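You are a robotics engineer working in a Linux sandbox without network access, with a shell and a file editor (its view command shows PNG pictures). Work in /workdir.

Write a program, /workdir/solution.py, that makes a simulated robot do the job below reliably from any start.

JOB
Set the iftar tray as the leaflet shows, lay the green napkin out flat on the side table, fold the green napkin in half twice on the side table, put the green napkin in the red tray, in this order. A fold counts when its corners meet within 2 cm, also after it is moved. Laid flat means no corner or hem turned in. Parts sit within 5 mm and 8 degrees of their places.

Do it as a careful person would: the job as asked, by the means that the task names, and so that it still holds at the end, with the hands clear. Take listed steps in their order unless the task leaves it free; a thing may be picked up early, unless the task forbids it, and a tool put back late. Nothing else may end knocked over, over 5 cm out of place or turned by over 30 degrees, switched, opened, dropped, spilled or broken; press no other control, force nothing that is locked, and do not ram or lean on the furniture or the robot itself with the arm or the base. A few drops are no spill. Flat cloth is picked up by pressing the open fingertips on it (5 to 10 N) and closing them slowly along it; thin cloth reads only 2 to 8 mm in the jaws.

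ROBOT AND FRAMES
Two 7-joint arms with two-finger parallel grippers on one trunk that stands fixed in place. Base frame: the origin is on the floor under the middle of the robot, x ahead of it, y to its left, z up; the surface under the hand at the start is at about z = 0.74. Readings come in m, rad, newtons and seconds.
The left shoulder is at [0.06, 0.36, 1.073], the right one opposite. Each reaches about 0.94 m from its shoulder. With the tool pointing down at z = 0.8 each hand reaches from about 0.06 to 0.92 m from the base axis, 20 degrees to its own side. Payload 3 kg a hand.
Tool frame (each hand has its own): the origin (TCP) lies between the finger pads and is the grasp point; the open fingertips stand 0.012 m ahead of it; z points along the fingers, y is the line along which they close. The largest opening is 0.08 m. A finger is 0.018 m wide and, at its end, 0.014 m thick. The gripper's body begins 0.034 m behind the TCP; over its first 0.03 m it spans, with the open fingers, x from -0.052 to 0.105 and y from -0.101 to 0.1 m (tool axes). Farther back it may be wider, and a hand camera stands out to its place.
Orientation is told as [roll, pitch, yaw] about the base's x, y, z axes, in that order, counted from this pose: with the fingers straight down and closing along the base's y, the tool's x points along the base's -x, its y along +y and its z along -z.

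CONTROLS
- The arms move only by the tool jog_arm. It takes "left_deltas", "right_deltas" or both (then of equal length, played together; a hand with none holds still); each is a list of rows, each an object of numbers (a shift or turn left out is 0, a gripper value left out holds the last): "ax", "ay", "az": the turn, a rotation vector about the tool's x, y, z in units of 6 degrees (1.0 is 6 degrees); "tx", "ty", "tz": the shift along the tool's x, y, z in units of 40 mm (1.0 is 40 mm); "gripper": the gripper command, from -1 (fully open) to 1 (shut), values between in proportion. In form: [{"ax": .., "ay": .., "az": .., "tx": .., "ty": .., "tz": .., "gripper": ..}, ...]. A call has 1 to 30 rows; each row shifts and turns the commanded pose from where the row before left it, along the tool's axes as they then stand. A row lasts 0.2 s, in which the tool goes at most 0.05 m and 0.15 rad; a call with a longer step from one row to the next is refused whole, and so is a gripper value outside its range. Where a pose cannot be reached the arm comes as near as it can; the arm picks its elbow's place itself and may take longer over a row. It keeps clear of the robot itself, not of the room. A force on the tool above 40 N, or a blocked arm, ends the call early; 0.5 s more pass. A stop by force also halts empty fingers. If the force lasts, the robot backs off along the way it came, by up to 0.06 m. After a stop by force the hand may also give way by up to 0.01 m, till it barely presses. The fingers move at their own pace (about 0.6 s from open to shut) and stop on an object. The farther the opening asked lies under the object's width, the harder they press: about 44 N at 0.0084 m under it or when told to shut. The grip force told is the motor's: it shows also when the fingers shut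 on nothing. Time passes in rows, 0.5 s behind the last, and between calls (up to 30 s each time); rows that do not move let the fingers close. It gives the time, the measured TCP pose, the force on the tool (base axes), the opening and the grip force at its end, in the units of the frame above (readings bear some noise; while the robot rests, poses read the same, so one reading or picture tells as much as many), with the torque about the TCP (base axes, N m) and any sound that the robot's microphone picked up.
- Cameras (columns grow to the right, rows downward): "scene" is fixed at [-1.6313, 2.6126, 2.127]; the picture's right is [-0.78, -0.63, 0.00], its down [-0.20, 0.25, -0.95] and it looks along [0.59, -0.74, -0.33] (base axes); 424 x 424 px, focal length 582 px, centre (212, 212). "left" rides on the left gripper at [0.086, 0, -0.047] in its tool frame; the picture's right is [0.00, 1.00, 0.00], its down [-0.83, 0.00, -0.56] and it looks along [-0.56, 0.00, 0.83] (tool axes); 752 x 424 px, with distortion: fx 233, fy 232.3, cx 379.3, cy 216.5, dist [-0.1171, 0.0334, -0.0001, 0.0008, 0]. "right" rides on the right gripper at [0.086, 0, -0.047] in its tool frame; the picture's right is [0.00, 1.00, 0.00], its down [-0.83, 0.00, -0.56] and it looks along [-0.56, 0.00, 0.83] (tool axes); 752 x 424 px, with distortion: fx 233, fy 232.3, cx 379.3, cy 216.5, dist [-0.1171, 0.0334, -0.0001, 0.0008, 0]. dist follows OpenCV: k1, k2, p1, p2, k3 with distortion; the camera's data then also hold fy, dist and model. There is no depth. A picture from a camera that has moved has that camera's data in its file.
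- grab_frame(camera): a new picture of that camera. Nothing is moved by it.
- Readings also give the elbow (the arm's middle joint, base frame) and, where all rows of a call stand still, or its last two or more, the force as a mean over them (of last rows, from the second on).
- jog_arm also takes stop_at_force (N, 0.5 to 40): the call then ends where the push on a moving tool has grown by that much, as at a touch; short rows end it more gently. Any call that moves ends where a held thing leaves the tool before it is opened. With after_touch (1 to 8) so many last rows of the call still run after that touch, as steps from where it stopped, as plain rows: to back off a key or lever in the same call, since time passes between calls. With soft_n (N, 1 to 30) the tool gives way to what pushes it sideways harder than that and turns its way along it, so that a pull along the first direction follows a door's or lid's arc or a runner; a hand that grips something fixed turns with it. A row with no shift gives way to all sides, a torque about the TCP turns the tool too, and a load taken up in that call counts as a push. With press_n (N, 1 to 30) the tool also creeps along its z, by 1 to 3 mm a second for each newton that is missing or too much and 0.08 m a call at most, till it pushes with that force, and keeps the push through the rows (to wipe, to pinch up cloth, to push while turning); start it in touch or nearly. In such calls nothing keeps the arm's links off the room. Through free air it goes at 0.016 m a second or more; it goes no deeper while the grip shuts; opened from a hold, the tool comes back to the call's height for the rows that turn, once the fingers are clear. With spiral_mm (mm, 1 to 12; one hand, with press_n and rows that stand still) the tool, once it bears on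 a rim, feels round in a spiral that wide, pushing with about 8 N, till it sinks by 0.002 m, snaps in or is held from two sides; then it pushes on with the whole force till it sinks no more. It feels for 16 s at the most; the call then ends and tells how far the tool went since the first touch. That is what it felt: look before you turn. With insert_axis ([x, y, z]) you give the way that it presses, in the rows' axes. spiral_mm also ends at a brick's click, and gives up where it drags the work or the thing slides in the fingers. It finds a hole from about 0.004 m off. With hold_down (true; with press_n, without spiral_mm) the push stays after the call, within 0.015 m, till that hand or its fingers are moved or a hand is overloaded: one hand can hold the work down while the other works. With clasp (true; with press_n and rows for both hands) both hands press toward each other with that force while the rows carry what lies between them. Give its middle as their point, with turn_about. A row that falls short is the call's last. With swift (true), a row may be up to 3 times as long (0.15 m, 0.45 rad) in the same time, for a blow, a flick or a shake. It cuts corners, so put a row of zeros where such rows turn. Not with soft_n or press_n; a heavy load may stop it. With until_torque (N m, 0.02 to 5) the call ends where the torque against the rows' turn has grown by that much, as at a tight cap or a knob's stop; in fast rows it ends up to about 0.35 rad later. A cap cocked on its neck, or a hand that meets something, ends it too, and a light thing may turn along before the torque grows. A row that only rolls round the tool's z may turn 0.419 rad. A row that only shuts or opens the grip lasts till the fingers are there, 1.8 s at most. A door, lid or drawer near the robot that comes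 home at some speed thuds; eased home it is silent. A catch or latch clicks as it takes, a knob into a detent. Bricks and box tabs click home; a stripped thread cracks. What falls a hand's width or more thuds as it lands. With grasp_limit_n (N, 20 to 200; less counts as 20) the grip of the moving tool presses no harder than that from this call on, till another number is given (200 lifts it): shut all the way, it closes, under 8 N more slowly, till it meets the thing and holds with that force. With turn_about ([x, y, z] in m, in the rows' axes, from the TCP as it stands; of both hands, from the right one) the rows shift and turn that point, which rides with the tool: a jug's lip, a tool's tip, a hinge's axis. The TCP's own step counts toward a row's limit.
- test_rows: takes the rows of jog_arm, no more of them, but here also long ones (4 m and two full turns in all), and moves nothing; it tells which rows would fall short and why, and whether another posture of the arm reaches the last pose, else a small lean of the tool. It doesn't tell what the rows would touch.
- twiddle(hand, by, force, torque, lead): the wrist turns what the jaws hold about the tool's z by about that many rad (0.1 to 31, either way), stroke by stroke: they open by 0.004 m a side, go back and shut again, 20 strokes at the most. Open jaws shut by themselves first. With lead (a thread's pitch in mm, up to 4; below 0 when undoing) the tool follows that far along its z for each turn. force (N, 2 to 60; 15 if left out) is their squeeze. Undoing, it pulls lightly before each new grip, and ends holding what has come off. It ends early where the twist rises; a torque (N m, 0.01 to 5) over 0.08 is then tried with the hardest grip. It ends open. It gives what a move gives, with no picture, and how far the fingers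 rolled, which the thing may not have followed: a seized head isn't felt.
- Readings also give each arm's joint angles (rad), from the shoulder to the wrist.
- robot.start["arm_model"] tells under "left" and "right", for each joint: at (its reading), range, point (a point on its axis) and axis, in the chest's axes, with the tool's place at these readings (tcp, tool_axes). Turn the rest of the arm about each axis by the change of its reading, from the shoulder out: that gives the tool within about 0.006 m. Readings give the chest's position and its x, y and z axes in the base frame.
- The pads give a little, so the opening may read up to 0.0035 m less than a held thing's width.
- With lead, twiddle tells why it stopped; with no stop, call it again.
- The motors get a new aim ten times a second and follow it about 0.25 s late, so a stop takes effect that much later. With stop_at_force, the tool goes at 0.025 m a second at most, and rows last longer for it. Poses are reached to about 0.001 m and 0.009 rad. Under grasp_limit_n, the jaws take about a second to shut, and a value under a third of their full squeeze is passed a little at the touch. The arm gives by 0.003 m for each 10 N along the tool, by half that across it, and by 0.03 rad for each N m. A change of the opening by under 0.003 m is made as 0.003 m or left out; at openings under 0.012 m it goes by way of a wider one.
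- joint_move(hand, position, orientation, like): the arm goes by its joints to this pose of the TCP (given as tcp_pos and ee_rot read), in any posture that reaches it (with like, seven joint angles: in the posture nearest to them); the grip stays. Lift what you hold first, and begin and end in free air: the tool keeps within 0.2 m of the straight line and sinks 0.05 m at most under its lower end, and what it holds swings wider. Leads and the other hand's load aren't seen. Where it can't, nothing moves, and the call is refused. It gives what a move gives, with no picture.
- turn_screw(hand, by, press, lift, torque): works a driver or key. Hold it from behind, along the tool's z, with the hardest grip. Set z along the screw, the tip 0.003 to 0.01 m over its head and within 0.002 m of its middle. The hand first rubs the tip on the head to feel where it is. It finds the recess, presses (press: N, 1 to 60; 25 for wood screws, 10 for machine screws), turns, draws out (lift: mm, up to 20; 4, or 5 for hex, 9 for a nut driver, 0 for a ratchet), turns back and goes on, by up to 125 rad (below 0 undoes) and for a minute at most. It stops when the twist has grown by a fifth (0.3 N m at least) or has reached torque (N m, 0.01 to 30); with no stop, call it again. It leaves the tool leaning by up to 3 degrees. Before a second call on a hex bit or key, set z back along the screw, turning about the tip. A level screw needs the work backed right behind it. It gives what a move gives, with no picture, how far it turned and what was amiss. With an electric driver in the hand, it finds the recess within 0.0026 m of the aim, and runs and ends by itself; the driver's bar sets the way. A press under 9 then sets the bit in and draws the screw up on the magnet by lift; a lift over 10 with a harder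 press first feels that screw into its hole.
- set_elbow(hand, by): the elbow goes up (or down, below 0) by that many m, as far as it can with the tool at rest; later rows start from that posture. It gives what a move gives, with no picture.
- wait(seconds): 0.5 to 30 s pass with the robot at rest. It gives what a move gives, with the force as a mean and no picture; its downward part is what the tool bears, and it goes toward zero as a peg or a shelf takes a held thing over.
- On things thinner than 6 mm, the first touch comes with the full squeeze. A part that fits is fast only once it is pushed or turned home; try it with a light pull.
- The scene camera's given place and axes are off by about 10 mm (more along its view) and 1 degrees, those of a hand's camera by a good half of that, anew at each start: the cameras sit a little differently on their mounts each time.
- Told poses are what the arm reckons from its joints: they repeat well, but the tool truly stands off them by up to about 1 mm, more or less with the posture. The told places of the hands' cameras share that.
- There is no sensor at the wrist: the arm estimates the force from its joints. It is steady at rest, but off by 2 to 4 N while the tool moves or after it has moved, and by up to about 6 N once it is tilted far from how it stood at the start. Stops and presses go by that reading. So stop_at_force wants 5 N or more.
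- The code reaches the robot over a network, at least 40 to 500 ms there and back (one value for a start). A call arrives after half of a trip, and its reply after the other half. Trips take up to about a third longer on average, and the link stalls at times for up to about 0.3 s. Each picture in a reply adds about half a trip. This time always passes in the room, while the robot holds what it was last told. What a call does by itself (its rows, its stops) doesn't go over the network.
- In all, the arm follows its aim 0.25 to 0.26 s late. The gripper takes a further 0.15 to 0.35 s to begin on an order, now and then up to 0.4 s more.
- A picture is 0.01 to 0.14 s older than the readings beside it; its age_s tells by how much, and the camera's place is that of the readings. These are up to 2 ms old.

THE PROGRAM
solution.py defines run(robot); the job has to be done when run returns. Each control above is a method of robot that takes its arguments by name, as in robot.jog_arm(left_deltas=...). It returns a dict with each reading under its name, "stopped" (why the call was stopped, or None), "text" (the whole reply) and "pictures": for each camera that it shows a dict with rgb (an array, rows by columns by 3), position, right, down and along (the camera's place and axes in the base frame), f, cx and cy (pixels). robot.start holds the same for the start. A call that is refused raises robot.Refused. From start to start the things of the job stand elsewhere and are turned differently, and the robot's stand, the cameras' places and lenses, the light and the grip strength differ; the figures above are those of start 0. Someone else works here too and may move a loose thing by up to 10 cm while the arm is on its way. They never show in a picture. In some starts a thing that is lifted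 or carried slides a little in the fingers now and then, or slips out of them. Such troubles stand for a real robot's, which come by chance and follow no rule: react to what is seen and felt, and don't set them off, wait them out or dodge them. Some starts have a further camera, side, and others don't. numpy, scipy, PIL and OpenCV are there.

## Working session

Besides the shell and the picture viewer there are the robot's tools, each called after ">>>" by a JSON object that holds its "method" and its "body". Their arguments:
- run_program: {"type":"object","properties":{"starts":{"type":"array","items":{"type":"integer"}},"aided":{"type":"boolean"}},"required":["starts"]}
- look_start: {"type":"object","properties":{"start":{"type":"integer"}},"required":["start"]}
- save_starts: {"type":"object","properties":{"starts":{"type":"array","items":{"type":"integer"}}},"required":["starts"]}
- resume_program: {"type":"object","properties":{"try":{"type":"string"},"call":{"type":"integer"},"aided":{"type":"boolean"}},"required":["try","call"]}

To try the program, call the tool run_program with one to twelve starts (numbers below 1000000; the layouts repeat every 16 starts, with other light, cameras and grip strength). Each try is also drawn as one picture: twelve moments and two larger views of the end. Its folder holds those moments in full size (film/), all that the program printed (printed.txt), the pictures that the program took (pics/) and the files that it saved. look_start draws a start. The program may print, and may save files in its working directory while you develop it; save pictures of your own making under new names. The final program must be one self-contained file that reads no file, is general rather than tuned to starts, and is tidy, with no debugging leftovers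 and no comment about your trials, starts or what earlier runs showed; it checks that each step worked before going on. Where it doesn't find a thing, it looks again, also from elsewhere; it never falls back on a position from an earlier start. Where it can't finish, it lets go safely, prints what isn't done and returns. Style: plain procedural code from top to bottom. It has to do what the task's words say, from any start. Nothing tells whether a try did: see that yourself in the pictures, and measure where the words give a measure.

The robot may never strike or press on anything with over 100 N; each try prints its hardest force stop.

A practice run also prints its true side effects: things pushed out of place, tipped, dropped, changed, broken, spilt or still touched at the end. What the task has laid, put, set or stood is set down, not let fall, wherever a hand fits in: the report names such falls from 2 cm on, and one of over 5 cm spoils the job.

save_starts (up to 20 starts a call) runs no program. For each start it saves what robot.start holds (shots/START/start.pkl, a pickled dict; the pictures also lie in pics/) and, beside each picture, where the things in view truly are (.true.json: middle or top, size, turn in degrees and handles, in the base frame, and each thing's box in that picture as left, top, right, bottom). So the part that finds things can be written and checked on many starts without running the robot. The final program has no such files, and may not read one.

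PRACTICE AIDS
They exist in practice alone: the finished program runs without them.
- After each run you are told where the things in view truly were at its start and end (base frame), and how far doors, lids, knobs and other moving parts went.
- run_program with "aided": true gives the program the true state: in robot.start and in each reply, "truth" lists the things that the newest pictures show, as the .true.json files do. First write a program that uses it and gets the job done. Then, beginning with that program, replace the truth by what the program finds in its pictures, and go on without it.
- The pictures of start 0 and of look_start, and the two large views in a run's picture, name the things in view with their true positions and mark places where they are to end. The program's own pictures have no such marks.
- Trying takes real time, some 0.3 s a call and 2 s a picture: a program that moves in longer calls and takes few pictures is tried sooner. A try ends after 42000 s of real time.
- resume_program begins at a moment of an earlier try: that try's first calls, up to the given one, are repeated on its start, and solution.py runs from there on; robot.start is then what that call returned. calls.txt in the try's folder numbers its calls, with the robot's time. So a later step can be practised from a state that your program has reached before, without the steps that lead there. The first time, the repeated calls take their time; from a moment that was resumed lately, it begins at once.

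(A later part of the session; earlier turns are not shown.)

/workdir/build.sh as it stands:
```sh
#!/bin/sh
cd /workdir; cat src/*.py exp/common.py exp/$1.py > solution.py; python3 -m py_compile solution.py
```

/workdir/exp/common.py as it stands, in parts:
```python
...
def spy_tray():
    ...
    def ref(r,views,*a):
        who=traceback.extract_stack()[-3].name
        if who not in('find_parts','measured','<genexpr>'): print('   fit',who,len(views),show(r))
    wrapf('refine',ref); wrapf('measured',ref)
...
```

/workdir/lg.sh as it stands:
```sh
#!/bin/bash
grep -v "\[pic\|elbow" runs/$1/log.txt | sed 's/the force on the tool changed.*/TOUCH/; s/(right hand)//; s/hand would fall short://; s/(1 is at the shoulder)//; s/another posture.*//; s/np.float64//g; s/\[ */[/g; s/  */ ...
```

```bash
cd /workdir; sed -i "s/if who not in('find_parts','measured','<genexpr>')/if who not in('find_parts','measured','<genexpr>','find_board')/" exp/common.py; ./build.sh e24; grep -n "find_board" solution.py | head; cat src/h_napkin.py src/i_air.py src/k_run.py
```

```text
959:def find_board(views):
1052:    board = None if "board" in S else find_board(views)
2182:        if who not in('find_parts','measured','<genexpr>','find_board'): print('   fit',who,len(views),show(r))


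# ---------------------------------------------------------------- seeing the napkin

NAPKIN = 0.30
CHECK = 0.0294        # from stripe to stripe of its pattern; a stripe runs along each hem
CLOTH_CELL = 0.001


def napkin_in(view, middle, z):
    """The napkin's outline (counter-clockwise from above) and the plan it was taken from, or None."""
    grid = plan_grid(middle - 0.36, middle + 0.36, CLOTH_CELL)
    rgb, valid = plan_of(view, grid, z)
    red, green, blue = np.moveaxis(cv2.GaussianBlur(rgb, (0, 0), 0.8), -1, 0)
    greenness = (green - red) / (green + 15)
    plain = np.median(greenness[valid & (np.abs(greenness) < 0.2)])
    mask = ((greenness > plain + 0.12) & (green > blue) & valid).astype(np.uint8)
    mask &= cv2.dilate(cv2.erode((greenness > plain + 0.22).astype(np.uint8), np.ones((5, 5))), np.ones((41, 41)))
    mask = cv2.morphologyEx(mask, cv2.MORPH_OPEN, np.ones((3, 3)))
    mask = cv2.morphologyEx(mask, cv2.MORPH_CLOSE, cv2.getStructuringElement(cv2.MORPH_ELLIPSE, (21, 21)))
    contour = max(cv2.findContours(mask, cv2.RETR_EXTERNAL, cv2.CHAIN_APPROX_NONE)[0], key=cv2.contourArea, default=None)
    if contour is None or cv2.contourArea(contour) * CLOTH_CELL ** 2 < 0.004:
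        return None
    filled = cv2.fillPoly(np.zeros_like(mask), [contour], 1)
    outline = grid[contour[:, 0, 1], contour[:, 0, 0]]
    if cv2.contourArea(outline.astype(np.float32), oriented=True) < 0:
        outline = outline[::-1]
    hidden = cv2.erode(valid.astype(np.uint8), np.ones((7, 7)), borderValue=0) == 0
    return {"outline": outline, "middle": grid[filled > 0].mean(0), "area": filled.sum() * CLOTH_CELL ** 2,
            "whole": not (hidden & (filled > 0)).any(), "origin": grid[0, 0], "light": np.log(rgb[..., 0] + 20)}


def light_at(napkin, grid):
    return sample(napkin["light"], ((grid - napkin["origin"]) / CLOTH_CELL)[..., ::-1])


def weave_at(napkin, xy):
    """The checked pattern round xy as a complex number: its clearness, and four times its heading."""
    light = cv2.GaussianBlur(light_at(napkin, xy + plan_grid([-0.02, -0.02], [0.02, 0.02], CLOTH_CELL)), (0, 0), 1.2)
    slope = np.gradient(light, axis=0) + 1j * np.gradient(light, axis=1)
    return (np.abs(slope) ** 2 * np.exp(4j * np.angle(slope))).sum() / ((np.abs(slope) ** 2).sum() + 1e-9)


def evenness(napkin, xy, along):
    """How plainly the checks show under a pinch at xy that closes along this heading: about 0.9 where one layer lies flat."""
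    patch = plan_grid([-1.5 * CHECK, -CHECK / 2], [1.5 * CHECK, CHECK / 2], CLOTH_CELL)
    light = ndimage.gaussian_filter(light_at(napkin, placed(np.r_[xy, along], patch)), 1.5)
    waves = (light - light.mean())[..., None] * np.exp(2j * np.pi * patch / CHECK)
    return np.abs(waves.mean((0, 1))).sum() / (light.std() + 1e-6)


def depth_in(napkin, xy):
    """How far xy lies inside the outline."""
    return cv2.pointPolygonTest(napkin["outline"].astype(np.float32), tuple(map(float, xy)), True)


def corners_of(napkin):
    """Tips of the outline, those most like a flat corner first, each with the heading of its diagonal."""
    outline, tips = napkin["outline"], []
    for i in range(0, len(outline), 2):
        sides = unit(outline[(i + 40) % len(outline)] - outline[i]), unit(outline[i - 40] - outline[i])
        inward = left_of(unit(sides[0] - sides[1]))
        if inward @ sides[0] > 0.3:
            weave = -weave_at(napkin, outline[i] + 0.04 * inward) * np.exp(-4j * np.radians(heading(inward)))
            tips.append((inward @ sides[0], weave, outline[i], heading(inward) + np.angle(weave, deg=True) / 4))
    tips = [tip for tip in tips if all(tip[0] >= other[0] or np.linalg.norm(tip[2] - other[2]) > 0.03 for other in tips)]
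    return [tip[2:] for tip in sorted(tips, key=lambda tip: abs(tip[0] - 0.7) - tip[1].real)]


def rectangle_of(napkin):
    """The least rectangle round the outline: its frame, its sides, and how far the outline stays from its corners."""
    centre, sides, angle = cv2.minAreaRect((napkin["outline"] / CLOTH_CELL).astype(np.float32))
    frame, sides = np.r_[np.array(centre) * CLOTH_CELL, angle], np.array(sides) * CLOTH_CELL
    if sides[0] < sides[1]:
        frame[2], sides = angle - 90, sides[::-1]
    corners = placed(frame, np.array([[1, 1], [-1, 1], [-1, -1], [1, -1]]) * sides / 2)
    return frame, sides, np.linalg.norm(napkin["outline"][:, None] - corners, axis=2).min(0)


def bluntness(napkin):
    """The width of the bluntest corner just behind its tip: a corner that is turned in ends broad."""
    local = within(rectangle_of(napkin)[0] + [0, 0, 45], napkin["outline"])
    return max(np.ptp(across[along > along.max() - 0.004]) for along, across in (local.T, -local.T, local.T[::-1], -local.T[::-1]))


def lies_flat(napkin):
    _, sides, missing = rectangle_of(napkin)
    return sides.min() > NAPKIN - 0.008 and missing.max() < 0.022 and napkin["area"] > 0.94 * NAPKIN ** 2 and bluntness(napkin) < 0.032


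def lies_folded(napkin):
    """Whether the napkin fills a square of half its side: layers that do not meet would make it larger or cut its corners."""
    _, sides, missing = rectangle_of(napkin)
    return np.abs(sides - NAPKIN / 2).max() < 0.011 and missing.max() < 0.015


def edge_toward(napkin, way):
    """The middle of the napkin's side that faces this way, its outward direction, and how far off the other side is."""
    frame, sides, _ = rectangle_of(napkin)
    quarter = round((heading(way) - frame[2]) / 90)
    outward = direction(frame[2] + 90 * quarter)
    return frame[:2] + outward * sides[quarter % 2] / 2, outward, sides[quarter % 2]


def halfway(napkin, xy, way):
    """The napkin's middle on the line through xy along way, from its outline and its middle stripe."""
    local = within(np.r_[xy, heading(way)], napkin["outline"])
    ends = local[np.abs(local[:, 1]) < 0.004, 0]
    middle = (ends.min() + ends.max()) / 2
    strip = plan_grid([-1.5 * CHECK, -0.008], [1.5 * CHECK, 0.008], CLOTH_CELL)
    light = light_at(napkin, placed(np.r_[xy + middle * way, heading(way)], strip)).mean(1)
    stripe = np.angle((light - light.mean()) @ np.exp(2j * np.pi * strip[:, 0, 0] / CHECK)) * CHECK / (2 * np.pi)
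    return xy + (middle + 0.6 * stripe) * way


def see_napkin(middle):
    """Look down on the napkin with the left camera, from new places until it is wholly in the picture."""
    napkin, axes = None, attitude(-90, 18)
    for aside in ([0, 0], [0, 0.15], [0.15, 0], [-0.15, 0], [0, -0.15], [0, -0.3]):
        spot = napkin["middle"] if napkin else middle + aside
        camera = at(np.clip(spot, [0.36, -0.3], [0.62, 0.7]) + 0.04 * axes[:2, 0], 1.1)
        travel("left", in_reach("left", camera - axes @ CAMERA_PLACE, axes), 0.9)
        napkin = napkin_in(look("left"), spot, surface_z(spot) + 0.002)
        if napkin and napkin["whole"]:
            break
    require(napkin, "the napkin is not to be seen")
    return napkin


# ---------------------------------------------------------------- seeing the hanging napkin

def cloth_pixels(view):
    """1 where the picture shows the napkin."""
    if "cloth" not in view:
        red, green, blue = np.moveaxis(cv2.GaussianBlur(view["rgb"].astype(np.float32), (0, 0), 0.8), -1, 0)
        greenness = (green - red) / (green + 15)
        plain = np.median(greenness[np.abs(greenness) < 0.15])
        mask = ((greenness > plain + 0.14) & (green > 1.08 * blue)).astype(np.uint8)
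        mask = cv2.morphologyEx(mask, cv2.MORPH_OPEN, np.ones((2, 2)))
        mask = cv2.morphologyEx(mask, cv2.MORPH_CLOSE, cv2.getStructuringElement(cv2.MORPH_ELLIPSE, (21, 21)))
        view["cloth"] = cv2.fillPoly(mask, cv2.findContours(mask, cv2.RETR_EXTERNAL, cv2.CHAIN_APPROX_SIMPLE)[0], 1)
        view["paleness"] = -greenness
        view["off_cloth"] = ndimage.distance_transform_edt(1 - view["cloth"]).astype(np.float32) * clear_pixels(view)
    return view["cloth"]


def off_cloth(views, points):
    """How far each point lies outside the napkin's outline in the view that shows it farthest out, in metres."""
    points = np.asarray(points)
    rows = np.resize(points.reshape(-1, 3), (points.size // 3000 + 1, 1000, 3))
    farthest = 0
    for view in views:
        cloth_pixels(view)
        depth = (rows - camera_pose(view)[0]) @ camera_pose(view)[1][:, 2]
        farthest = np.maximum(farthest, sample(view["off_cloth"], project(view, rows)) * depth / view["f"])
    return farthest.ravel()[:points.size // 3].reshape(points.shape[:-1])


def hull_of(views, low, high, cell):
    """The points of a box that no view shows to be free of cloth."""
    points = np.stack(np.meshgrid(*(np.arange(a, b, cell) for a, b in zip(low, high)), indexing="ij"), -1).reshape(-1, 3)
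    for view in views:
        points = points[off_cloth([view], points) < 0.004] if len(points) else points
    shown = sum(sample(cloth_pixels(view), project(view, points[:32000, None]))[:, 0] for view in views) if len(points) else 0
    return points[:32000][shown > len(views) / 2].reshape(-1, 3)


def wing_axes(places):
    """Corners under a hand at the origin, with the ways up their hems and along their wings.

    A place is x, y, the distance from the hand, the wing's heading, and the hem's slant within the wing."""
    corners = np.column_stack([places[:, :2], -np.sqrt(places[:, 2] ** 2 - (places[:, :2] ** 2).sum(1))])
    wings = raised(direction(places[:, 3]).T, 0)
    ups = -corners / places[:, 2:3] + places[:, 4:5] * wings
    ups /= np.linalg.norm(ups, axis=1, keepdims=True)
    wings -= ups * (wings * ups).sum(1, keepdims=True)
    return corners, ups, wings / np.linalg.norm(wings, axis=1, keepdims=True)


def corner_pixels(view, places):
    """Where the view shows each corner, a point 6 cm up its hem and one 3 cm along its wing."""
    corners, ups, wings = wing_axes(places)
    return project(view, np.stack([corners, corners + 0.06 * ups, corners + 0.03 * wings], 1))


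def corner_match(view, places, steps):
    """How well the view shows the checks at each place (1 at best), and how far their stripes run on beyond the hems (0 to 1)."""
    checks = [np.arange(1 - steps, count * steps + 1, dtype=np.float32) / steps for count in (3.5, 1.5)]
    corner, up, along = corner_pixels(view, places).astype(np.float32).swapaxes(0, 1)[:, :, None, None]
    pixels = (corner + (up - corner) * (0.005 + CHECK * checks[0][:, None, None]) / 0.06
              + (along - corner) * (0.005 + CHECK * checks[1][:, None]) / 0.03)
    pale = sample(view["paleness"], pixels.reshape(len(places), -1, 2)).reshape(pixels.shape[:3])
    stripes = [np.exp(-(wrap(c[c >= 0], 1) / 0.14) ** 2) for c in checks]
    pattern, inside = np.maximum.outer(*stripes), pale[:, steps - 1:, steps - 1:]
    match = (inside * (pattern - pattern.mean())).mean((1, 2)) / pattern.std() / (inside.std((1, 2)) + 0.004)
    overrun = 0
    for rows, stripe in zip((pale, pale.swapaxes(1, 2)), stripes):
        strength = (stripe - stripe.mean()) @ rows[:, steps - 1:]
        overrun = overrun + np.clip(strength[:, :steps // 2].mean(1) / np.maximum(strength[:, steps + 1:2 * steps - 2].mean(1), 1e-3), 0, 1) / 2
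    return match, overrun


def corner_guesses(views):
    """Distinct places within the napkin's outline at which the views show something like a side corner."""
    across = np.arange(-0.11, 0.11, 0.004)
    places = np.stack(np.meshgrid(across, across, 0.258, np.arange(0, 360, 20.0), 0.07), -1).reshape(-1, 5)
    corners, ups, wings = wing_axes(places)
    outside = sum(off_cloth([view], corners + 0.01 * ups + np.multiply.outer([0.012, 0.04], wings)).max(0) > 0.004 for view in views)
    places = np.vstack([places[outside < 3] + [0, 0, more, 0, 0] for more in np.arange(-0.008, 0.05, 0.005)])
    require(len(places), "the hanging napkin is not to be seen")
    worth = []
    for some in np.array_split(places, len(places) // 20000 + 1):
        matches, overruns = np.stack([corner_match(view, some, 4) for view in views], 1)
        worth += list((np.maximum(matches - 0.25, 0) * (1 - overruns)).sum(0))
    places, guesses = places[np.argsort(worth)[::-1][:5000]], []
    while len(places) and len(guesses) < 60:
        guesses.append(places[0])
        places = places[(np.linalg.norm(places[:, :3] - places[0, :3], axis=1) > 0.012) | (np.abs(wrap(places[:, 3] - places[0, 3])) > 45)]
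    return np.array(guesses)


def side_corners(views):
    """The side corners of a napkin that hangs by a corner from the origin, the surest first: worth, place and way along the wing."""
    places, chance = corner_guesses(views), np.random.default_rng(0)
    for leeway, keep in ((1.0, 20), (0.6, 10)):
        limit, fits = leeway * np.array([0.008, 0.008, 0.005, 30, 0.15]), []
        for view in views:
            best = places
            for scatter in (0.4, 0.28, 0.2, 0.14):
                near = best[:, None] + scatter * limit * chance.normal(size=(len(places), 50, 5)) * (np.arange(50) > 0)[:, None]
                near = np.clip(near, places[:, None] - limit, places[:, None] + limit)
                near[..., 4] = np.clip(near[..., 4], -0.2, 0.3)
                best = near[np.arange(len(places)), corner_match(view, near.reshape(-1, 5), 6)[0].reshape(len(places), -1).argmax(1)]
            fits.append((corner_pixels(view, best), *corner_match(view, best, 6)))
        pixels, matches, overruns = map(np.array, zip(*fits))
        weights = np.maximum(matches - 0.6, 0) * (1 - 1.5 * overruns)

        def misses(place, i):
            seen = np.array([corner_pixels(view, place[None])[0] for view in views]) - pixels[:, i]
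            return np.r_[(seen * np.sqrt(np.maximum(weights[:, i, None, None], 0))).ravel(), 0.2 * (place - places[i]) / limit]

        order = np.argsort(-weights.sum(0))[:keep]
        places = np.array([least_squares(misses, places[i], args=(i,), x_scale=limit, max_nfev=4).x for i in order])
    corners, _, wings = wing_axes(places)
    return list(zip(weights.sum(0)[order], corners, wings))


def lowest_tip(views, top):
    """The lowest corner of the napkin that hangs from top, the way from it into the cloth and its plane's heading, or None."""
    hull = hull_of(views, top - [0.15, 0.15, 0.46], top + [0.15, 0.15, -0.12], 0.006)
    if len(hull) < 50:
        return None
    tip = hull[hull[:, 2] < hull[:, 2].min() + 0.01].mean(0)
    for _ in range(2):
        way = unit(hull[np.linalg.norm(hull - tip, axis=1) < 0.06].mean(0) - tip)
        ends = []
        for view in views:
            here, beyond = project(view, [tip, tip - 0.01 * way])
            pixels = np.argwhere(cloth_pixels(view))[:, ::-1] - here
            ends.append(here + pixels[(pixels @ unit(beyond - here) - 0.6 * np.linalg.norm(pixels, axis=1)).argmax()])
        tip = least_squares(lambda p: np.ravel([project(view, p) for view in views]) - np.ravel(ends), tip, loss="cauchy", f_scale=4).x
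    section = hull[np.abs(np.linalg.norm(hull - tip, axis=1) - 0.04) < 0.008]
    if len(section) < 5:
        return None
    way = unit(section.mean(0) - tip)
    return tip - 0.006 * way, way, heading(np.linalg.eigh(np.cov(section[:, :2].T))[1][:, 1])


# ---------------------------------------------------------------- the job

def run(robot):
    S.clear()
    S.update(robot=robot, reading=robot.start, mount={hand: np.zeros(6) for hand in HANDS},
             obstacles={}, wall=-1.0, table=(0.0, 1.0), held=None, loose=[], set=[], tried=[], margin=0.004)
    done = set()
    if any(attempt(look_round) for _ in range(3)) and set_tray():
        done.add(SET)
        see_to_napkin(done)
        for hand in HANDS:
            attempt(park, hand)
    for step in (SET, LAY, FOLD, PUT):
        print(f"{'Done' if step in done else 'NOT done'}: {step}.")
```

>>> {"method": "run_program", "body": {"starts": [49], "aided": true}}

```text
start 49: the program ran to its end; ended at 1024 s after 720 calls; force stops 0; side effects: none; picture: runs/092_start49/film.png
truly, at the start (base frame, m): red tray middle [0.529, -0.245, 0.748], turned -99.0 degrees; steel coaster middle [0.523, -0.606, 0.755], turned 19.0 degrees; tea glass middle [0.67, -0.584, 0.794], turned -171.0 degrees; glass cover middle [0.64, -0.466, 0.766], turned -90.0 degrees; date bowl middle [0.539, -0.449, 0.762], turned 81.0 degrees; date middle [0.387, -0.608, 0.753], turned 82.0 degrees; date middle [0.45, -0.442, 0.759], turned 133.0 degrees; date middle [0.412, -0.56, 0.759], turned 8.0 degrees; green napkin middle [0.53, -0.015, 0.754], its own corners [[0.491, -0.026, 0.741], [0.456, 0.033, 0.757], [0.534, 0.103, 0.77], [0.599, -0.123, 0.741]], 36% lying open; side table top [0.725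, -0.265, 0.74], turned -90.0 degrees; red tray top [0.475, -0.237, 0.744], turned -99.0 degrees; wooden board middle [0.53, -0.51, 0.745], turned -90.0 degrees; iftar tray leaflet middle [0.834, -0.257, 0.873], turned -86.0 degrees
truly, at the end (base frame, m): red tray middle [0.529, -0.245, 0.748], turned -99.0 degrees; steel coaster middle [0.617, -0.312, 0.752], turned -9.0 degrees; tea glass middle [0.616, -0.313, 0.792], turned -156.0 degrees; glass cover middle [0.616, -0.314, 0.846], turned -74.0 degrees; date bowl middle [0.632, -0.215, 0.756], turned 110.0 degrees; date middle [0.636, -0.196, 0.757], turned -9.0 degrees; date middle [0.629, -0.235, 0.757], turned 171.0 degrees; date middle [0.633, -0.216, 0.757], turned -10.0 degrees; green napkin middle [0.476, -0.238, 0.747], its own corners [[0.559, -0.183, 0.745], [0.559, -0.19, 0.745], [0.558, -0.177, 0.748], [0.562, -0.174, 0.745]], 26% lying open; side table top [0.725, -0.265, 0.74], turned -90.0 degrees; red tray top [0.475, -0.237, 0.744], turned -99.0 degrees; wooden board middle [0.53, -0.51, 0.745], turned -90.0 degrees
```

```bash
cd /workdir; ./lg.sh runs/092_start49 | head -70
```

```text
grep: runs/runs/092_start49/log.txt: No such file or directory
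```

>>> {"method": "run_program", "body": {"starts": [55,61,63,54,57,59,51,53,56,62,68], "aided": true}}

```text
start 55: the program ran to its end; ended at 1751 s after 991 calls; force stops 0; side effects: none; picture: runs/093_start55/film.png
truly, at the start (base frame, m): red tray middle [0.411, -0.118, 0.748], turned 91.0 degrees; steel coaster middle [0.45, -0.431, 0.758], turned -92.0 degrees; tea glass middle [0.535, -0.434, 0.794], turned -92.0 degrees; glass cover middle [0.589, -0.326, 0.763], turned -159.0 degrees; date bowl middle [0.426, -0.34, 0.762], turned 2.0 degrees; date middle [0.342, -0.369, 0.759], turned -143.0 degrees; date middle [0.386, -0.431, 0.759], turned 66.0 degrees; date middle [0.286, -0.462, 0.759], turned 92.0 degrees; green napkin middle [0.437, 0.111, 0.756], its own corners [[0.398, 0.093, 0.741], [0.369, 0.162, 0.743], [0.489, 0.256, 0.741], [0.49, 0.006, 0.747]], 36% lying open; side table top [0.625, -0.165, 0.74], turned -90.0 degrees; red tray top [0.466, -0.117, 0.744], turned 91.0 degrees; iftar tray leaflet middle [0.802, -0.202, 0.873], turned -109.0 degrees; wooden board middle [0.426, -0.388, 0.745], turned -92.0 degrees
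truly, at the end (base frame, m): red tray middle [0.411, -0.118, 0.748], turned 91.0 degrees; steel coaster middle [0.312, -0.067, 0.752], turned 88.0 degrees; tea glass middle [0.313, -0.067, 0.792], turned -32.0 degrees; glass cover middle [0.313, -0.066, 0.846], turned -86.0 degrees; date bowl middle [0.316, -0.166, 0.756], turned 48.0 degrees; date middle [0.315, -0.147, 0.757], turned -177.0 degrees; date middle [0.316, -0.166, 0.757], turned -179.0 degrees; date middle [0.317, -0.187, 0.757], turned 172.0 degrees; green napkin middle [0.532, 0.279, 0.743], its own corners [[0.691, 0.139, 0.741], [0.385, 0.134, 0.741], [0.392, 0.432, 0.741], [0.617, 0.414, 0.741]], 88% lying open; side table top [0.625, -0.165, 0.74], turned -90.0 degrees; red tray top [0.466, -0.117, 0.744], turned 91.0 degrees; wooden board middle [0.426, -0.388, 0.745], turned -92.0 degrees

start 61: the program ran to its end; ended at 678 s after 529 calls; force stops 0; side effects: none; picture: runs/093_start61/film.png
truly, at the start (base frame, m): red tray middle [0.542, -0.252, 0.748], turned -103.0 degrees; steel coaster middle [0.549, -0.569, 0.758], turned 93.0 degrees; tea glass middle [0.775, -0.566, 0.767], turned -96.0 degrees; glass cover middle [0.655, -0.454, 0.766], turned 57.0 degrees; date bowl middle [0.495, -0.474, 0.762], turned -90.0 degrees; date middle [0.395, -0.453, 0.759], turned 132.0 degrees; date middle [0.457, -0.583, 0.759], turned -96.0 degrees; date middle [0.405, -0.591, 0.759], turned -169.0 degrees; green napkin middle [0.573, -0.024, 0.754], its own corners [[0.533, -0.035, 0.741], [0.499, 0.034, 0.75], [0.552, 0.049, 0.742], [0.637, -0.142, 0.741]], 33% lying open; side table top [0.725, -0.265, 0.74], turned -90.0 degrees; red tray top [0.489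, -0.239, 0.744], turned -103.0 degrees; wooden board middle [0.53, -0.51, 0.745], turned -90.0 degrees; iftar tray leaflet middle [0.88, -0.309, 0.873], turned -89.0 degrees
truly, at the end (base frame, m): red tray middle [0.542, -0.252, 0.748], turned -103.0 degrees; steel coaster middle [0.624, -0.325, 0.752], turned 49.0 degrees; tea glass middle [0.625, -0.325, 0.792], turned -38.0 degrees; glass cover middle [0.625, -0.326, 0.846], turned 57.0 degrees; date bowl middle [0.647, -0.231, 0.756], turned -31.0 degrees; date middle [0.647, -0.226, 0.756], turned 165.0 degrees; date middle [0.643, -0.245, 0.757], turned -13.0 degrees; date middle [0.652, -0.208, 0.757], turned 165.0 degrees; green napkin middle [0.573, -0.024, 0.754], its own corners [[0.533, -0.035, 0.741], [0.499, 0.034, 0.75], [0.552, 0.049, 0.742], [0.637, -0.142, 0.741]], 33% lying open; side table top [0.725, -0.265, 0.74], turned -90.0 degrees; red tray top [0.489, -0.239, 0.744], turned -103.0 degrees; iftar tray leaflet middle [0.88, -0.309, 0.873], turned -89.0 degrees; wooden board middle [0.53, -0.51, 0.745], turned -90.0 degrees

start 63: the program ran to its end; ended at 636 s after 433 calls; force stops 0; side effects: none; picture: runs/093_start63/film.png
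truly, at the start (base frame, m): red tray middle [0.434, -0.162, 0.748], turned -91.0 degrees; steel coaster middle [0.456, -0.497, 0.758], turned -114.0 degrees; tea glass middle [0.561, -0.529, 0.784], turned -168.0 degrees; glass cover middle [0.565, -0.384, 0.766], turned 6.0 degrees; date bowl middle [0.405, -0.377, 0.762], turned -92.0 degrees; date middle [0.392, -0.511, 0.749], turned 21.0 degrees; date middle [0.482, -0.37, 0.759], turned 81.0 degrees; green napkin middle [0.504, 0.138, 0.754], its own corners [[0.462, 0.109, 0.74], [0.419, 0.164, 0.749], [0.537, 0.28, 0.741], [0.601, 0.047, 0.743]], 39% lying open; side table top [0.625, -0.165, 0.74], turned -90.0 degrees; red tray top [0.379, -0.161, 0.744], turned -91.0 degrees; iftar tray leaflet middle [0.732, -0.181, 0.873], turned -87.0 degrees; wooden board middle [0.439, -0.415, 0.745], turned -92.0 degrees
truly, at the end (base frame, m): red tray middle [0.434, -0.162, 0.748], turned -91.0 degrees; steel coaster middle [0.53, -0.216, 0.752], turned -99.0 degrees; tea glass middle [0.53, -0.217, 0.792], turned -138.0 degrees; glass cover middle [0.529, -0.217, 0.846], turned 21.0 degrees; date bowl middle [0.531, -0.117, 0.756], turned -33.0 degrees; date middle [0.531, -0.098, 0.757], turned -1.0 degrees; date middle [0.53, -0.14, 0.757], turned 0.0 degrees; date middle [0.531, -0.118, 0.757], turned -176.0 degrees; green napkin middle [0.379, -0.163, 0.747], its own corners [[0.445, -0.087, 0.746], [0.452, -0.093, 0.745], [0.447, -0.085, 0.75], [0.446, -0.084, 0.747]], 26% lying open; side table top [0.625, -0.165, 0.74], turned -90.0 degrees; red tray top [0.379, -0.161, 0.744], turned -91.0 degrees; wooden board middle [0.439, -0.415, 0.745], turned -92.0 degrees

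start 54: the program ran to its end; ended at 1720 s after 953 calls; force stops 0; side effects: none; picture: runs/093_start54/film.png
truly, at the start (base frame, m): red tray middle [0.49, -0.126, 0.748], turned 171.0 degrees; steel coaster middle [0.455, -0.452, 0.758], turned -90.0 degrees; tea glass middle [0.549, -0.493, 0.794], turned 101.0 degrees; glass cover middle [0.557, -0.357, 0.766], turned -63.0 degrees; date bowl middle [0.284, -0.314, 0.76], turned 87.0 degrees; date middle [0.379, -0.453, 0.759], turned -9.0 degrees; date middle [0.36, -0.513, 0.749], turned -130.0 degrees; green napkin middle [0.407, 0.13, 0.757], its own corners [[0.372, 0.108, 0.741], [0.372, 0.176, 0.786], [0.378, 0.209, 0.741], [0.488, 0.058, 0.741]], 29% lying open; side table top [0.625, -0.165, 0.74], turned -90.0 degrees; red tray top [0.498, -0.071, 0.744], turned 171.0 degrees; iftar tray leaflet middle [0.794, -0.206, 0.873], turned -84.0 degrees; wooden board middle [0.43, -0.41, 0.745], turned -90.0 degrees
truly, at the end (base frame, m): red tray middle [0.49, -0.126, 0.748], turned 171.0 degrees; steel coaster middle [0.424, -0.213, 0.752], turned -90.0 degrees; tea glass middle [0.423, -0.213, 0.792], turned 131.0 degrees; glass cover middle [0.422, -0.213, 0.846], turned -48.0 degrees; date bowl middle [0.521, -0.227, 0.756], turned 160.0 degrees; date middle [0.521, -0.229, 0.757], turned -99.0 degrees; date middle [0.541, -0.233, 0.757], turned 78.0 degrees; date middle [0.497, -0.224, 0.757], turned 82.0 degrees; green napkin middle [0.526, 0.341, 0.738], its own corners [[0.668, 0.469, 0.697], [0.367, 0.466, 0.716], [0.383, 0.186, 0.741], [0.685, 0.199, 0.741]], 91% lying open; side table top [0.625, -0.165, 0.74], turned -90.0 degrees; red tray top [0.498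, -0.071, 0.744], turned 171.0 degrees; wooden board middle [0.43, -0.41, 0.745], turned -90.0 degrees

start 57: the program ran to its end; ended at 1102 s after 829 calls; force stops 0; side effects: none; picture: runs/093_start57/film.png
truly, at the start (base frame, m): red tray middle [0.464, 0.047, 0.748], turned -85.0 degrees; steel coaster middle [0.437, -0.306, 0.755], turned 102.0 degrees; tea glass middle [0.65, -0.343, 0.767], turned 63.0 degrees; glass cover middle [0.593, -0.177, 0.763], turned 58.0 degrees; date bowl middle [0.325, -0.202, 0.762], turned 91.0 degrees; date middle [0.484, -0.164, 0.759], turned -14.0 degrees; date middle [0.285, -0.126, 0.759], turned 85.0 degrees; date middle [0.296, -0.326, 0.749], turned -22.0 degrees; green napkin middle [0.424, 0.277, 0.756], its own corners [[0.399, 0.246, 0.741], [0.338, 0.263, 0.75], [0.368, 0.312, 0.744], [0.532, 0.223, 0.741]], 30% lying open; side table top [0.625, 0.035, 0.74], turned -90.0 degrees; red tray top [0.409, 0.043, 0.744], turned -85.0 degrees; wooden board middle [0.43, -0.21, 0.745], turned -90.0 degrees; iftar tray leaflet middle [0.795, -0.025, 0.873], turned -88.0 degrees
truly, at the end (base frame, m): red tray middle [0.511, 0.138, 0.748], turned -105.0 degrees; steel coaster middle [0.587, 0.037, 0.752], turned 62.0 degrees; tea glass middle [0.571, -0.023, 0.778], turned -149.0 degrees; glass cover middle [0.526, -0.214, 0.766], turned -82.0 degrees; date bowl middle [0.622, 0.096, 0.756], turned 120.0 degrees; date middle [0.611, 0.075, 0.757], turned -30.0 degrees; green napkin middle [0.363, 0.38, 0.756], its own corners [[0.404, 0.462, 0.745], [0.301, 0.556, 0.746], [0.441, 0.44, 0.741], [0.403, 0.247, 0.745]], 34% lying open; side table top [0.625, 0.035, 0.74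], turned -90.0 degrees; red tray top [0.458, 0.152, 0.744], turned -105.0 degrees; wooden board middle [0.43, -0.21, 0.745], turned -90.0 degrees

start 59: the program ran to its end; ended at 1243 s after 901 calls; force stops 0; side effects: none; picture: runs/093_start59/film.png
truly, at the start (base frame, m): red tray middle [0.449, -0.175, 0.748], turned -76.0 degrees; steel coaster middle [0.458, -0.521, 0.758], turned 47.0 degrees; tea glass middle [0.664, -0.572, 0.767], turned -109.0 degrees; glass cover middle [0.54, -0.416, 0.766], turned -90.0 degrees; date bowl middle [0.395, -0.424, 0.762], turned -90.0 degrees; date middle [0.318, -0.574, 0.749], turned 21.0 degrees; date middle [0.468, -0.438, 0.759], turned -91.0 degrees; date middle [0.37, -0.563, 0.749], turned -49.0 degrees; green napkin middle [0.503, 0.018, 0.756], its own corners [[0.466, -0.006, 0.741], [0.437, 0.068, 0.748], [0.461, 0.075, 0.761], [0.6, -0.071, 0.746]], 33% lying open; side table top [0.625, -0.215, 0.74], turned -90.0 degrees; red tray top [0.395, -0.189, 0.744], turned -76.0 degrees; wooden board middle [0.43, -0.46, 0.745], turned -90.0 degrees; iftar tray leaflet middle [0.788, -0.217, 0.873], turned -87.0 degrees
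truly, at the end (base frame, m): red tray middle [0.449, -0.175, 0.748], turned -76.0 degrees; steel coaster middle [0.555, -0.202, 0.752], turned 13.0 degrees; tea glass middle [0.555, -0.202, 0.792], turned 30.0 degrees; glass cover middle [0.554, -0.202, 0.846], turned -75.0 degrees; date bowl middle [0.53, -0.107, 0.756], turned -29.0 degrees; date middle [0.535, -0.126, 0.757], turned -164.0 degrees; date middle [0.53, -0.107, 0.757], turned 15.0 degrees; date middle [0.526, -0.088, 0.757], turned 15.0 degrees; green napkin middle [0.388, -0.193, 0.747], its own corners [[0.432, -0.096, 0.745], [0.427, -0.097, 0.745], [0.441, -0.11, 0.745], [0.426, -0.106, 0.749]], 27% lying open; side table top [0.625, -0.215, 0.74], turned -90.0 degrees; red tray top [0.395, -0.189, 0.744], turned -76.0 degrees; wooden board middle [0.43, -0.46, 0.745], turned -90.0 degrees; iftar tray leaflet middle [0.788, -0.217, 0.873], turned -87.0 degrees

start 51: the program ran to its end; ended at 456 s after 366 calls; force stops 0; side effects: none; picture: runs/093_start51/film.png
truly, at the start (base frame, m): red tray middle [0.422, -0.032, 0.748], turned 81.0 degrees; steel coaster middle [0.473, -0.321, 0.758], turned -86.0 degrees; tea glass middle [0.585, -0.429, 0.784], turned 171.0 degrees; glass cover middle [0.567, -0.225, 0.766], turned -114.0 degrees; date bowl middle [0.366, -0.252, 0.762], turned -86.0 degrees; date middle [0.482, -0.234, 0.759], turned -19.0 degrees; green napkin middle [0.476, 0.158, 0.759], its own corners [[0.447, 0.129, 0.741], [0.393, 0.172, 0.756], [0.443, 0.205, 0.754], [0.563, 0.099, 0.743]], 27% lying open; side table top [0.625, -0.065, 0.74], turned -90.0 degrees; red tray top [0.476, -0.041, 0.744], turned 81.0 degrees; iftar tray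 leaflet middle [0.801, -0.1, 0.873], turned -79.0 degrees; wooden board middle [0.446, -0.281, 0.745], turned -86.0 degrees
truly, at the end (base frame, m): red tray middle [0.422, -0.032, 0.748], turned 81.0 degrees; steel coaster middle [0.333, 0.034, 0.752], turned -41.0 degrees; tea glass middle [0.334, 0.033, 0.792], turned -114.0 degrees; glass cover middle [0.334, 0.033, 0.846], turned -69.0 degrees; date bowl middle [0.319, -0.063, 0.756], turned -53.0 degrees; date middle [0.321, -0.043, 0.757], turned -12.0 degrees; date middle [0.32, -0.063, 0.757], turned -9.0 degrees; date middle [0.324, -0.044, 0.775], turned -9.0 degrees; green napkin middle [0.476, 0.158, 0.759], its own corners [[0.447, 0.129, 0.741], [0.393, 0.172, 0.756], [0.443, 0.205, 0.754], [0.563, 0.099, 0.743]], 27% lying open; side table top [0.625, -0.065, 0.74], turned -90.0 degrees; red tray top [0.476, -0.041, 0.744], turned 81.0 degrees; iftar tray leaflet middle [0.801, -0.1, 0.873], turned -79.0 degrees; wooden board middle [0.446, -0.281, 0.745], turned -86.0 degrees

start 53: the program ran to its end; ended at 890 s after 585 calls; force stops 0; side effects: none; picture: runs/093_start53/film.png
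truly, at the start (base frame, m): red tray middle [0.45, -0.042, 0.748], turned -88.0 degrees; steel coaster middle [0.444, -0.369, 0.758], turned -22.0 degrees; tea glass middle [0.675, -0.387, 0.784], turned 54.0 degrees; glass cover middle [0.561, -0.3, 0.766], turned -125.0 degrees; date bowl middle [0.389, -0.271, 0.762], turned -88.0 degrees; date middle [0.371, -0.348, 0.759], turned -80.0 degrees; date middle [0.274, -0.237, 0.759], turned 17.0 degrees; date middle [0.29, -0.389, 0.759], turned -37.0 degrees; green napkin middle [0.5, 0.237, 0.756], its own corners [[0.465, 0.217, 0.741], [0.434, 0.24, 0.756], [0.456, 0.281, 0.754], [0.594, 0.204, 0.741]], 28% lying open; side table top [0.625, -0.065, 0.74], turned -90.0 degrees; red tray top [0.395, -0.045, 0.744], turned -88.0 degrees; iftar tray leaflet middle [0.779, -0.093, 0.873], turned -102.0 degrees; wooden board middle [0.425, -0.305, 0.745], turned -88.0 degrees
truly, at the end (base frame, m): red tray middle [0.45, -0.042, 0.748], turned -88.0 degrees; steel coaster middle [0.551, -0.091, 0.752], turned -22.0 degrees; tea glass middle [0.551, -0.091, 0.792], turned 86.0 degrees; glass cover middle [0.551, -0.091, 0.846], turned -95.0 degrees; date bowl middle [0.544, 0.007, 0.756], turned -29.0 degrees; date middle [0.543, 0.006, 0.757], turned 0.0 degrees; date middle [0.544, -0.014, 0.757], turned -177.0 degrees; date middle [0.545, 0.025, 0.758], turned 177.0 degrees; green napkin middle [0.388, -0.053, 0.748], its own corners [[0.451, 0.032, 0.745], [0.443, 0.03, 0.745], [0.463, 0.019, 0.746], [0.451, 0.02, 0.755]], 26% lying open; side table top [0.625, -0.065, 0.74], turned -90.0 degrees; red tray top [0.395, -0.045, 0.744], turned -88.0 degrees; wooden board middle [0.425, -0.305, 0.745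], turned -88.0 degrees

start 56: the program ran to its end; ended at 817 s after 474 calls; force stops 0; side effects: none; picture: runs/093_start56/film.png
truly, at the start (base frame, m): red tray middle [0.537, -0.228, 0.748], turned 118.0 degrees; steel coaster middle [0.549, -0.602, 0.756], turned 141.0 degrees; tea glass middle [0.761, -0.572, 0.767], turned -96.0 degrees; glass cover middle [0.635, -0.462, 0.766], turned -88.0 degrees; date bowl middle [0.533, -0.478, 0.762], turned 122.0 degrees; date middle [0.435, -0.446, 0.759], turned 55.0 degrees; date middle [0.349, -0.554, 0.749], turned 52.0 degrees; date middle [0.444, -0.562, 0.759], turned 6.0 degrees; green napkin middle [0.525, -0.003, 0.755], its own corners [[0.494, -0.027, 0.741], [0.475, 0.029, 0.78], [0.474, 0.06, 0.745], [0.62, -0.059, 0.759]], 29% lying open; side table top [0.725, -0.265, 0.74], turned -90.0 degrees; red tray top [0.586, -0.202, 0.744], turned 118.0 degrees; wooden board middle [0.526, -0.51, 0.745], turned -88.0 degrees; iftar tray leaflet middle [0.901, -0.309, 0.873], turned -94.0 degrees
truly, at the end (base frame, m): red tray middle [0.537, -0.228, 0.748], turned 118.0 degrees; steel coaster middle [0.427, -0.228, 0.752], turned 140.0 degrees; tea glass middle [0.427, -0.227, 0.792], turned -59.0 degrees; glass cover middle [0.427, -0.227, 0.846], turned -58.0 degrees; date bowl middle [0.473, -0.315, 0.756], turned -177.0 degrees; date middle [0.463, -0.297, 0.757], turned -151.0 degrees; date middle [0.483, -0.333, 0.757], turned -152.0 degrees; date middle [0.472, -0.314, 0.757], turned 28.0 degrees; green napkin middle [0.597, -0.211, 0.747], its own corners [[0.625, -0.111, 0.747], [0.639, -0.123, 0.745], [0.631, -0.117, 0.745], [0.627, -0.11, 0.746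]], 26% lying open; side table top [0.725, -0.265, 0.74], turned -90.0 degrees; red tray top [0.586, -0.202, 0.744], turned 118.0 degrees; wooden board middle [0.526, -0.51, 0.745], turned -88.0 degrees

start 62: the program ran to its end; ended at 827 s after 570 calls; force stops 0; side effects: none; picture: runs/093_start62/film.png
truly, at the start (base frame, m): red tray middle [0.447, -0.119, 0.748], turned 80.0 degrees; steel coaster middle [0.418, -0.474, 0.758], turned 15.0 degrees; tea glass middle [0.58, -0.568, 0.767], turned -167.0 degrees; glass cover middle [0.542, -0.32, 0.766], turned -70.0 degrees; date bowl middle [0.443, -0.34, 0.762], turned -87.0 degrees; date middle [0.339, -0.339, 0.759], turned -17.0 degrees; date middle [0.344, -0.387, 0.759], turned 45.0 degrees; date middle [0.283, -0.368, 0.759], turned -149.0 degrees; green napkin middle [0.475, 0.08, 0.754], its own corners [[0.442, 0.048, 0.741], [0.401, 0.113, 0.741], [0.484, 0.233, 0.741], [0.555, -0.013, 0.741]], 37% lying open; side table top [0.625, -0.165, 0.74], turned -90.0 degrees; red tray top [0.501, -0.129, 0.744], turned 80.0 degrees; iftar tray leaflet middle [0.763, -0.214, 0.873], turned -88.0 degrees; wooden board middle [0.429, -0.397, 0.745], turned -93.0 degrees
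truly, at the end (base frame, m): red tray middle [0.447, -0.119, 0.748], turned 80.0 degrees; steel coaster middle [0.361, -0.053, 0.752], turned 61.0 degrees; tea glass middle [0.361, -0.054, 0.792], turned 118.0 degrees; glass cover middle [0.362, -0.054, 0.846], turned -26.0 degrees; date bowl middle [0.344, -0.148, 0.756], turned -27.0 degrees; date middle [0.348, -0.127, 0.757], turned -12.0 degrees; date middle [0.344, -0.15, 0.757], turned 171.0 degrees; date middle [0.342, -0.17, 0.757], turned -4.0 degrees; green napkin middle [0.505, -0.13, 0.748], its own corners [[0.589, -0.076, 0.745], [0.577, -0.068, 0.746], [0.591, -0.06, 0.746], [0.588, -0.071, 0.748]], 27% lying open; side table top [0.625, -0.165, 0.74], turned -90.0 degrees; red tray top [0.501, -0.129, 0.744], turned 80.0 degrees; wooden board middle [0.429, -0.397, 0.745], turned -93.0 degrees

start 68: the program ran to its end; ended at 749 s after 568 calls; force stops 0; side effects: none; picture: runs/093_start68/film.png
truly, at the start (base frame, m): red tray middle [0.424, -0.219, 0.748], turned -97.0 degrees; steel coaster middle [0.376, -0.582, 0.758], turned 56.0 degrees; tea glass middle [0.663, -0.561, 0.767], turned -85.0 degrees; glass cover middle [0.543, -0.46, 0.766], turned -90.0 degrees; date bowl middle [0.398, -0.469, 0.762], turned -90.0 degrees; date middle [0.294, -0.461, 0.759], turned -115.0 degrees; date middle [0.449, -0.606, 0.749], turned 149.0 degrees; date middle [0.479, -0.473, 0.759], turned 92.0 degrees; green napkin middle [0.398, 0.035, 0.757], its own corners [[0.36, 0.022, 0.741], [0.319, 0.079, 0.743], [0.37, 0.103, 0.759], [0.468, -0.062, 0.741]], 31% lying open; side table top [0.625, -0.265, 0.74], turned -90.0 degrees; red tray top [0.369, -0.213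, 0.744], turned -97.0 degrees; wooden board middle [0.433, -0.504, 0.745], turned -90.0 degrees; iftar tray leaflet middle [0.768, -0.273, 0.873], turned -100.0 degrees
truly, at the end (base frame, m): red tray middle [0.424, -0.219, 0.748], turned -97.0 degrees; steel coaster middle [0.514, -0.284, 0.752], turned 123.0 degrees; tea glass middle [0.515, -0.284, 0.792], turned 1.0 degrees; glass cover middle [0.515, -0.284, 0.846], turned -60.0 degrees; date bowl middle [0.526, -0.186, 0.756], turned -15.0 degrees; date middle [0.523, -0.205, 0.757], turned -9.0 degrees; date middle [0.529, -0.162, 0.758], turned 174.0 degrees; date middle [0.526, -0.187, 0.757], turned 173.0 degrees; green napkin middle [0.372, -0.204, 0.747], its own corners [[0.446, -0.138, 0.746], [0.455, -0.147, 0.745], [0.45, -0.137, 0.747], [0.449, -0.135, 0.747]], 27% lying open; side table top [0.625, -0.265, 0.74], turned -90.0 degrees; red tray top [0.369, -0.213, 0.744], turned -97.0 degrees; wooden board middle [0.433, -0.504, 0.745], turned -90.0 degrees
```

```bash
cd /workdir; cat lg.sh; for s in 61 51; do echo == $s; ./lg.sh 093_start$s | tail -32 | cut -c1-260; done
```

```text
#!/bin/bash
grep -v "\[pic\|elbow" runs/$1/log.txt | sed 's/the force on the tool changed.*/TOUCH/; s/(right hand)//; s/hand would fall short://; s/(1 is at the shoulder)//; s/another posture.*//; s/np.float64//g; s/\[ */[/g; s/  */ /g'
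== 61
 fit take 1 date 0.39 [0.43 -0.55 0.759] e[0 1 0] 0/0 y-6
 fit take 2 date 0.39 [0.43 -0.55 0.759] e[0 1 0] 0/0 y0
 fingers call 308 t 406.1 577 None [0.4281 -0.5518 0.7664] [54.8 16.6 -11.2] F [-0.6 -2. 2.1] gap 0.0311 18.7
 fit check_seat 1 bowl 0.46 [0.646 -0.232 0.757] e[-1 -1 1] 0/0
 fingers call 318 t 420.1 604 None [0.6467 -0.2269 0.7765] [76.4 -23.7 5.7] F [0.6 0. 0.2] gap 0.0371 0.1
 fit look_closer 2 date 0.41 [0.647 -0.225 0.758] e[0 1 2] 18/90 y3
SET 6 call 325
TRUE cove [1.4 0.5] z0.846 t0 | bowl [1.9 0.6] z0.756 t0 | coas [0.7 -0.7] z0.752 t0 | date [-3. -0.5] z0.756 t90 y-2 | date [16.5 -0.2] z0.757 t0 y0 | date [-21.6 0.3] z0.757 t136 y-2 | glas [0.5 0.3] z0.792 t0
 joints swung [-0.25 -0.31 -0.36 2.44 -0.13 1. -1.31] [-0.64 -0.42 0.43 2.83 -0.54 0.74 -1.22] [0.03 0.38 1.4 ] [0.03 -0.3 1.39]
survey 
survey 
survey date 0.30 [0.707 -0.195 0.753] e[55 13 -4] 1/136 y-46
set_next_part broke off: the hand finds no room at the date.
survey 
survey date 0.23 [0.385 -0.307 0.754] e[-258 -62 -3] 10/0 y-87
set_next_part broke off: the hand finds no room at the date.
survey date 0.23 [0.67 -0.375 0.748] e[27 -130 -9] 2/0 y78
set_next_part broke off: the hand finds no room at the date.
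 joints swung [-0.25 -0.31 -0.36 2.44 -0.13 1. -1.31] [0.36 -0.53 -0. 2.87 -0.67 0.93 -1.1 ] [0.03 0.38 1.4 ] [-0.02 -0.39 1.39]
survey 
survey 
survey 
survey date 0.32 [0.706 -0.193 0.75 ] e[54 15 -7] 0/136 y-47
 fit look_closer 2 date 0.18 [0.701 -0.2 0.751] e[49 8 -6] 16/136 y-59
set_next_part broke off: the hand finds no room at the date.
survey 
survey 
survey 
survey date 0.31 [0.707 -0.192 0.749] e[55 16 -8] 4/136 y-52
 fit look_closer 2 date 0.19 [0.702 -0.2 0.751] e[50 8 -6] 22/136 y-60
set_next_part broke off: the hand finds no room at the date.
EXC Enough() [('main', 2224), ('_go', 2228), ('set_tray', 1373), ('put_back', 2220), ('limit', 2218)]
== 51
 ELBOW NO 198 4 [0.19 0.48 0.82 2.57 1.45 -0.2 -1.99] ['straighten', 'attempt', 'move', 'follow']
move broke off: a pose is out of reach.
survey date 0.53 [0.273 -0.334 0.748] e[1 0 -1] 3/180 y2
 fit take 1 date 0.48 [0.272 -0.334 0.749] e[0 0 0] 0/180 y-1
 fit take 2 date 0.48 [0.272 -0.334 0.749] e[0 0 0] 0/180 y-1
 fingers call 218 t 273.3 393 None [0.2719 -0.3342 0.7579] [19.7 -12.8 36. ] F [1.1 -0.2 1. ] gap 0.0337 14.0
 fingers call 227 t 283.7 410 None [0.4884 -0.3182 0.7687] [65. -34.2 16.4] F [0.6 -0.1 4.4] gap 0.0394 0.3
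 fit look_closer 2 date 0.50 [0.489 -0.318 0.759] e[1 0 0] 0/180 y-0
SET 5 call 234
TRUE cove [-1.6 0.1] z0.846 t0 | bowl [-0.7 -0.1] z0.756 t0 | coas [-0.7 1.2] z0.752 t0 | date [19.3 1. ] z0.757 t136 y-3 | date [-0.6 -1.1] z0.757 t0 y0 | glas [-1.6 0.1] z0.792 t0
 fit look_closer 2 date 0.52 [0.489 -0.318 0.759] e[1 0 0] 0/180 y-1
 fit take 1 date 0.37 [0.488 -0.318 0.759] e[0 0 0] 0/180 y-3
 fit take 2 date 0.39 [0.488 -0.318 0.759] e[0 0 0] 0/180 y0
 fingers call 249 t 310.3 446 None [0.4862 -0.3197 0.7659] [50.4 12.4 -10.1] F [0.2 -1.7 -0.8] gap 0.033 17.4
 fit check_seat 1 bowl 0.60 [0.32 -0.064 0.757] e[1 -1 1] 0/0
 fingers call 259 t 323.9 473 None [0.3232 -0.0466 0.7839] [81.7 15.4 -2.4] F [-1.4 -1.8 -0.2] gap 0.0388 0.1
 ELBOW NO 262 11 [0.37 0.11 0.61 2.77 1.01 0.06 -1.46] ['set_next_part', 'look_after', 'look_closer', 'look_at']
 fit look_closer 2 date 0.22 [0.322 -0.044 0.757] e[1 -1 0] 0/136 y4
set_next_part broke off: the date is not where it was let go.
survey date 0.23 [0.269 -0.094 0.748] e[-51 -31 -9] 24/0 y-78
set_next_part broke off: the hand finds no room at the date.
survey 
survey date 0.25 [0.271 -0.064 0.753] e[-49 -1 -4] 15/0 y-68
set_next_part broke off: the hand finds no room at the date.
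survey 
survey date 0.27 [0.271 -0.063 0.751] e[-49 0 -6] 18/0 y-68 | date 0.25 [0.266 -0.099 0.756] e[-54 -36 -1] 2/0 y86
 fit look_closer 2 date 0.14 [0.269 -0.057 0.757] e[-51 6 0] 0/0 y-75
set_next_part broke off: the hand finds no room at the date.
survey date 0.22 [0.577 0.043 0.753] e[253 87 -22] 8/180 y-47
 fit take 1 date 0.19 [0.575 0.044 0.753] e[251 88 -22] 0/180 y-26
set_next_part broke off: the date is no longer where it was seen.
EXC Enough() [('main', 2224), ('_go', 2228), ('set_tray', 1373), ('put_back', 2220), ('limit', 2218)]
```

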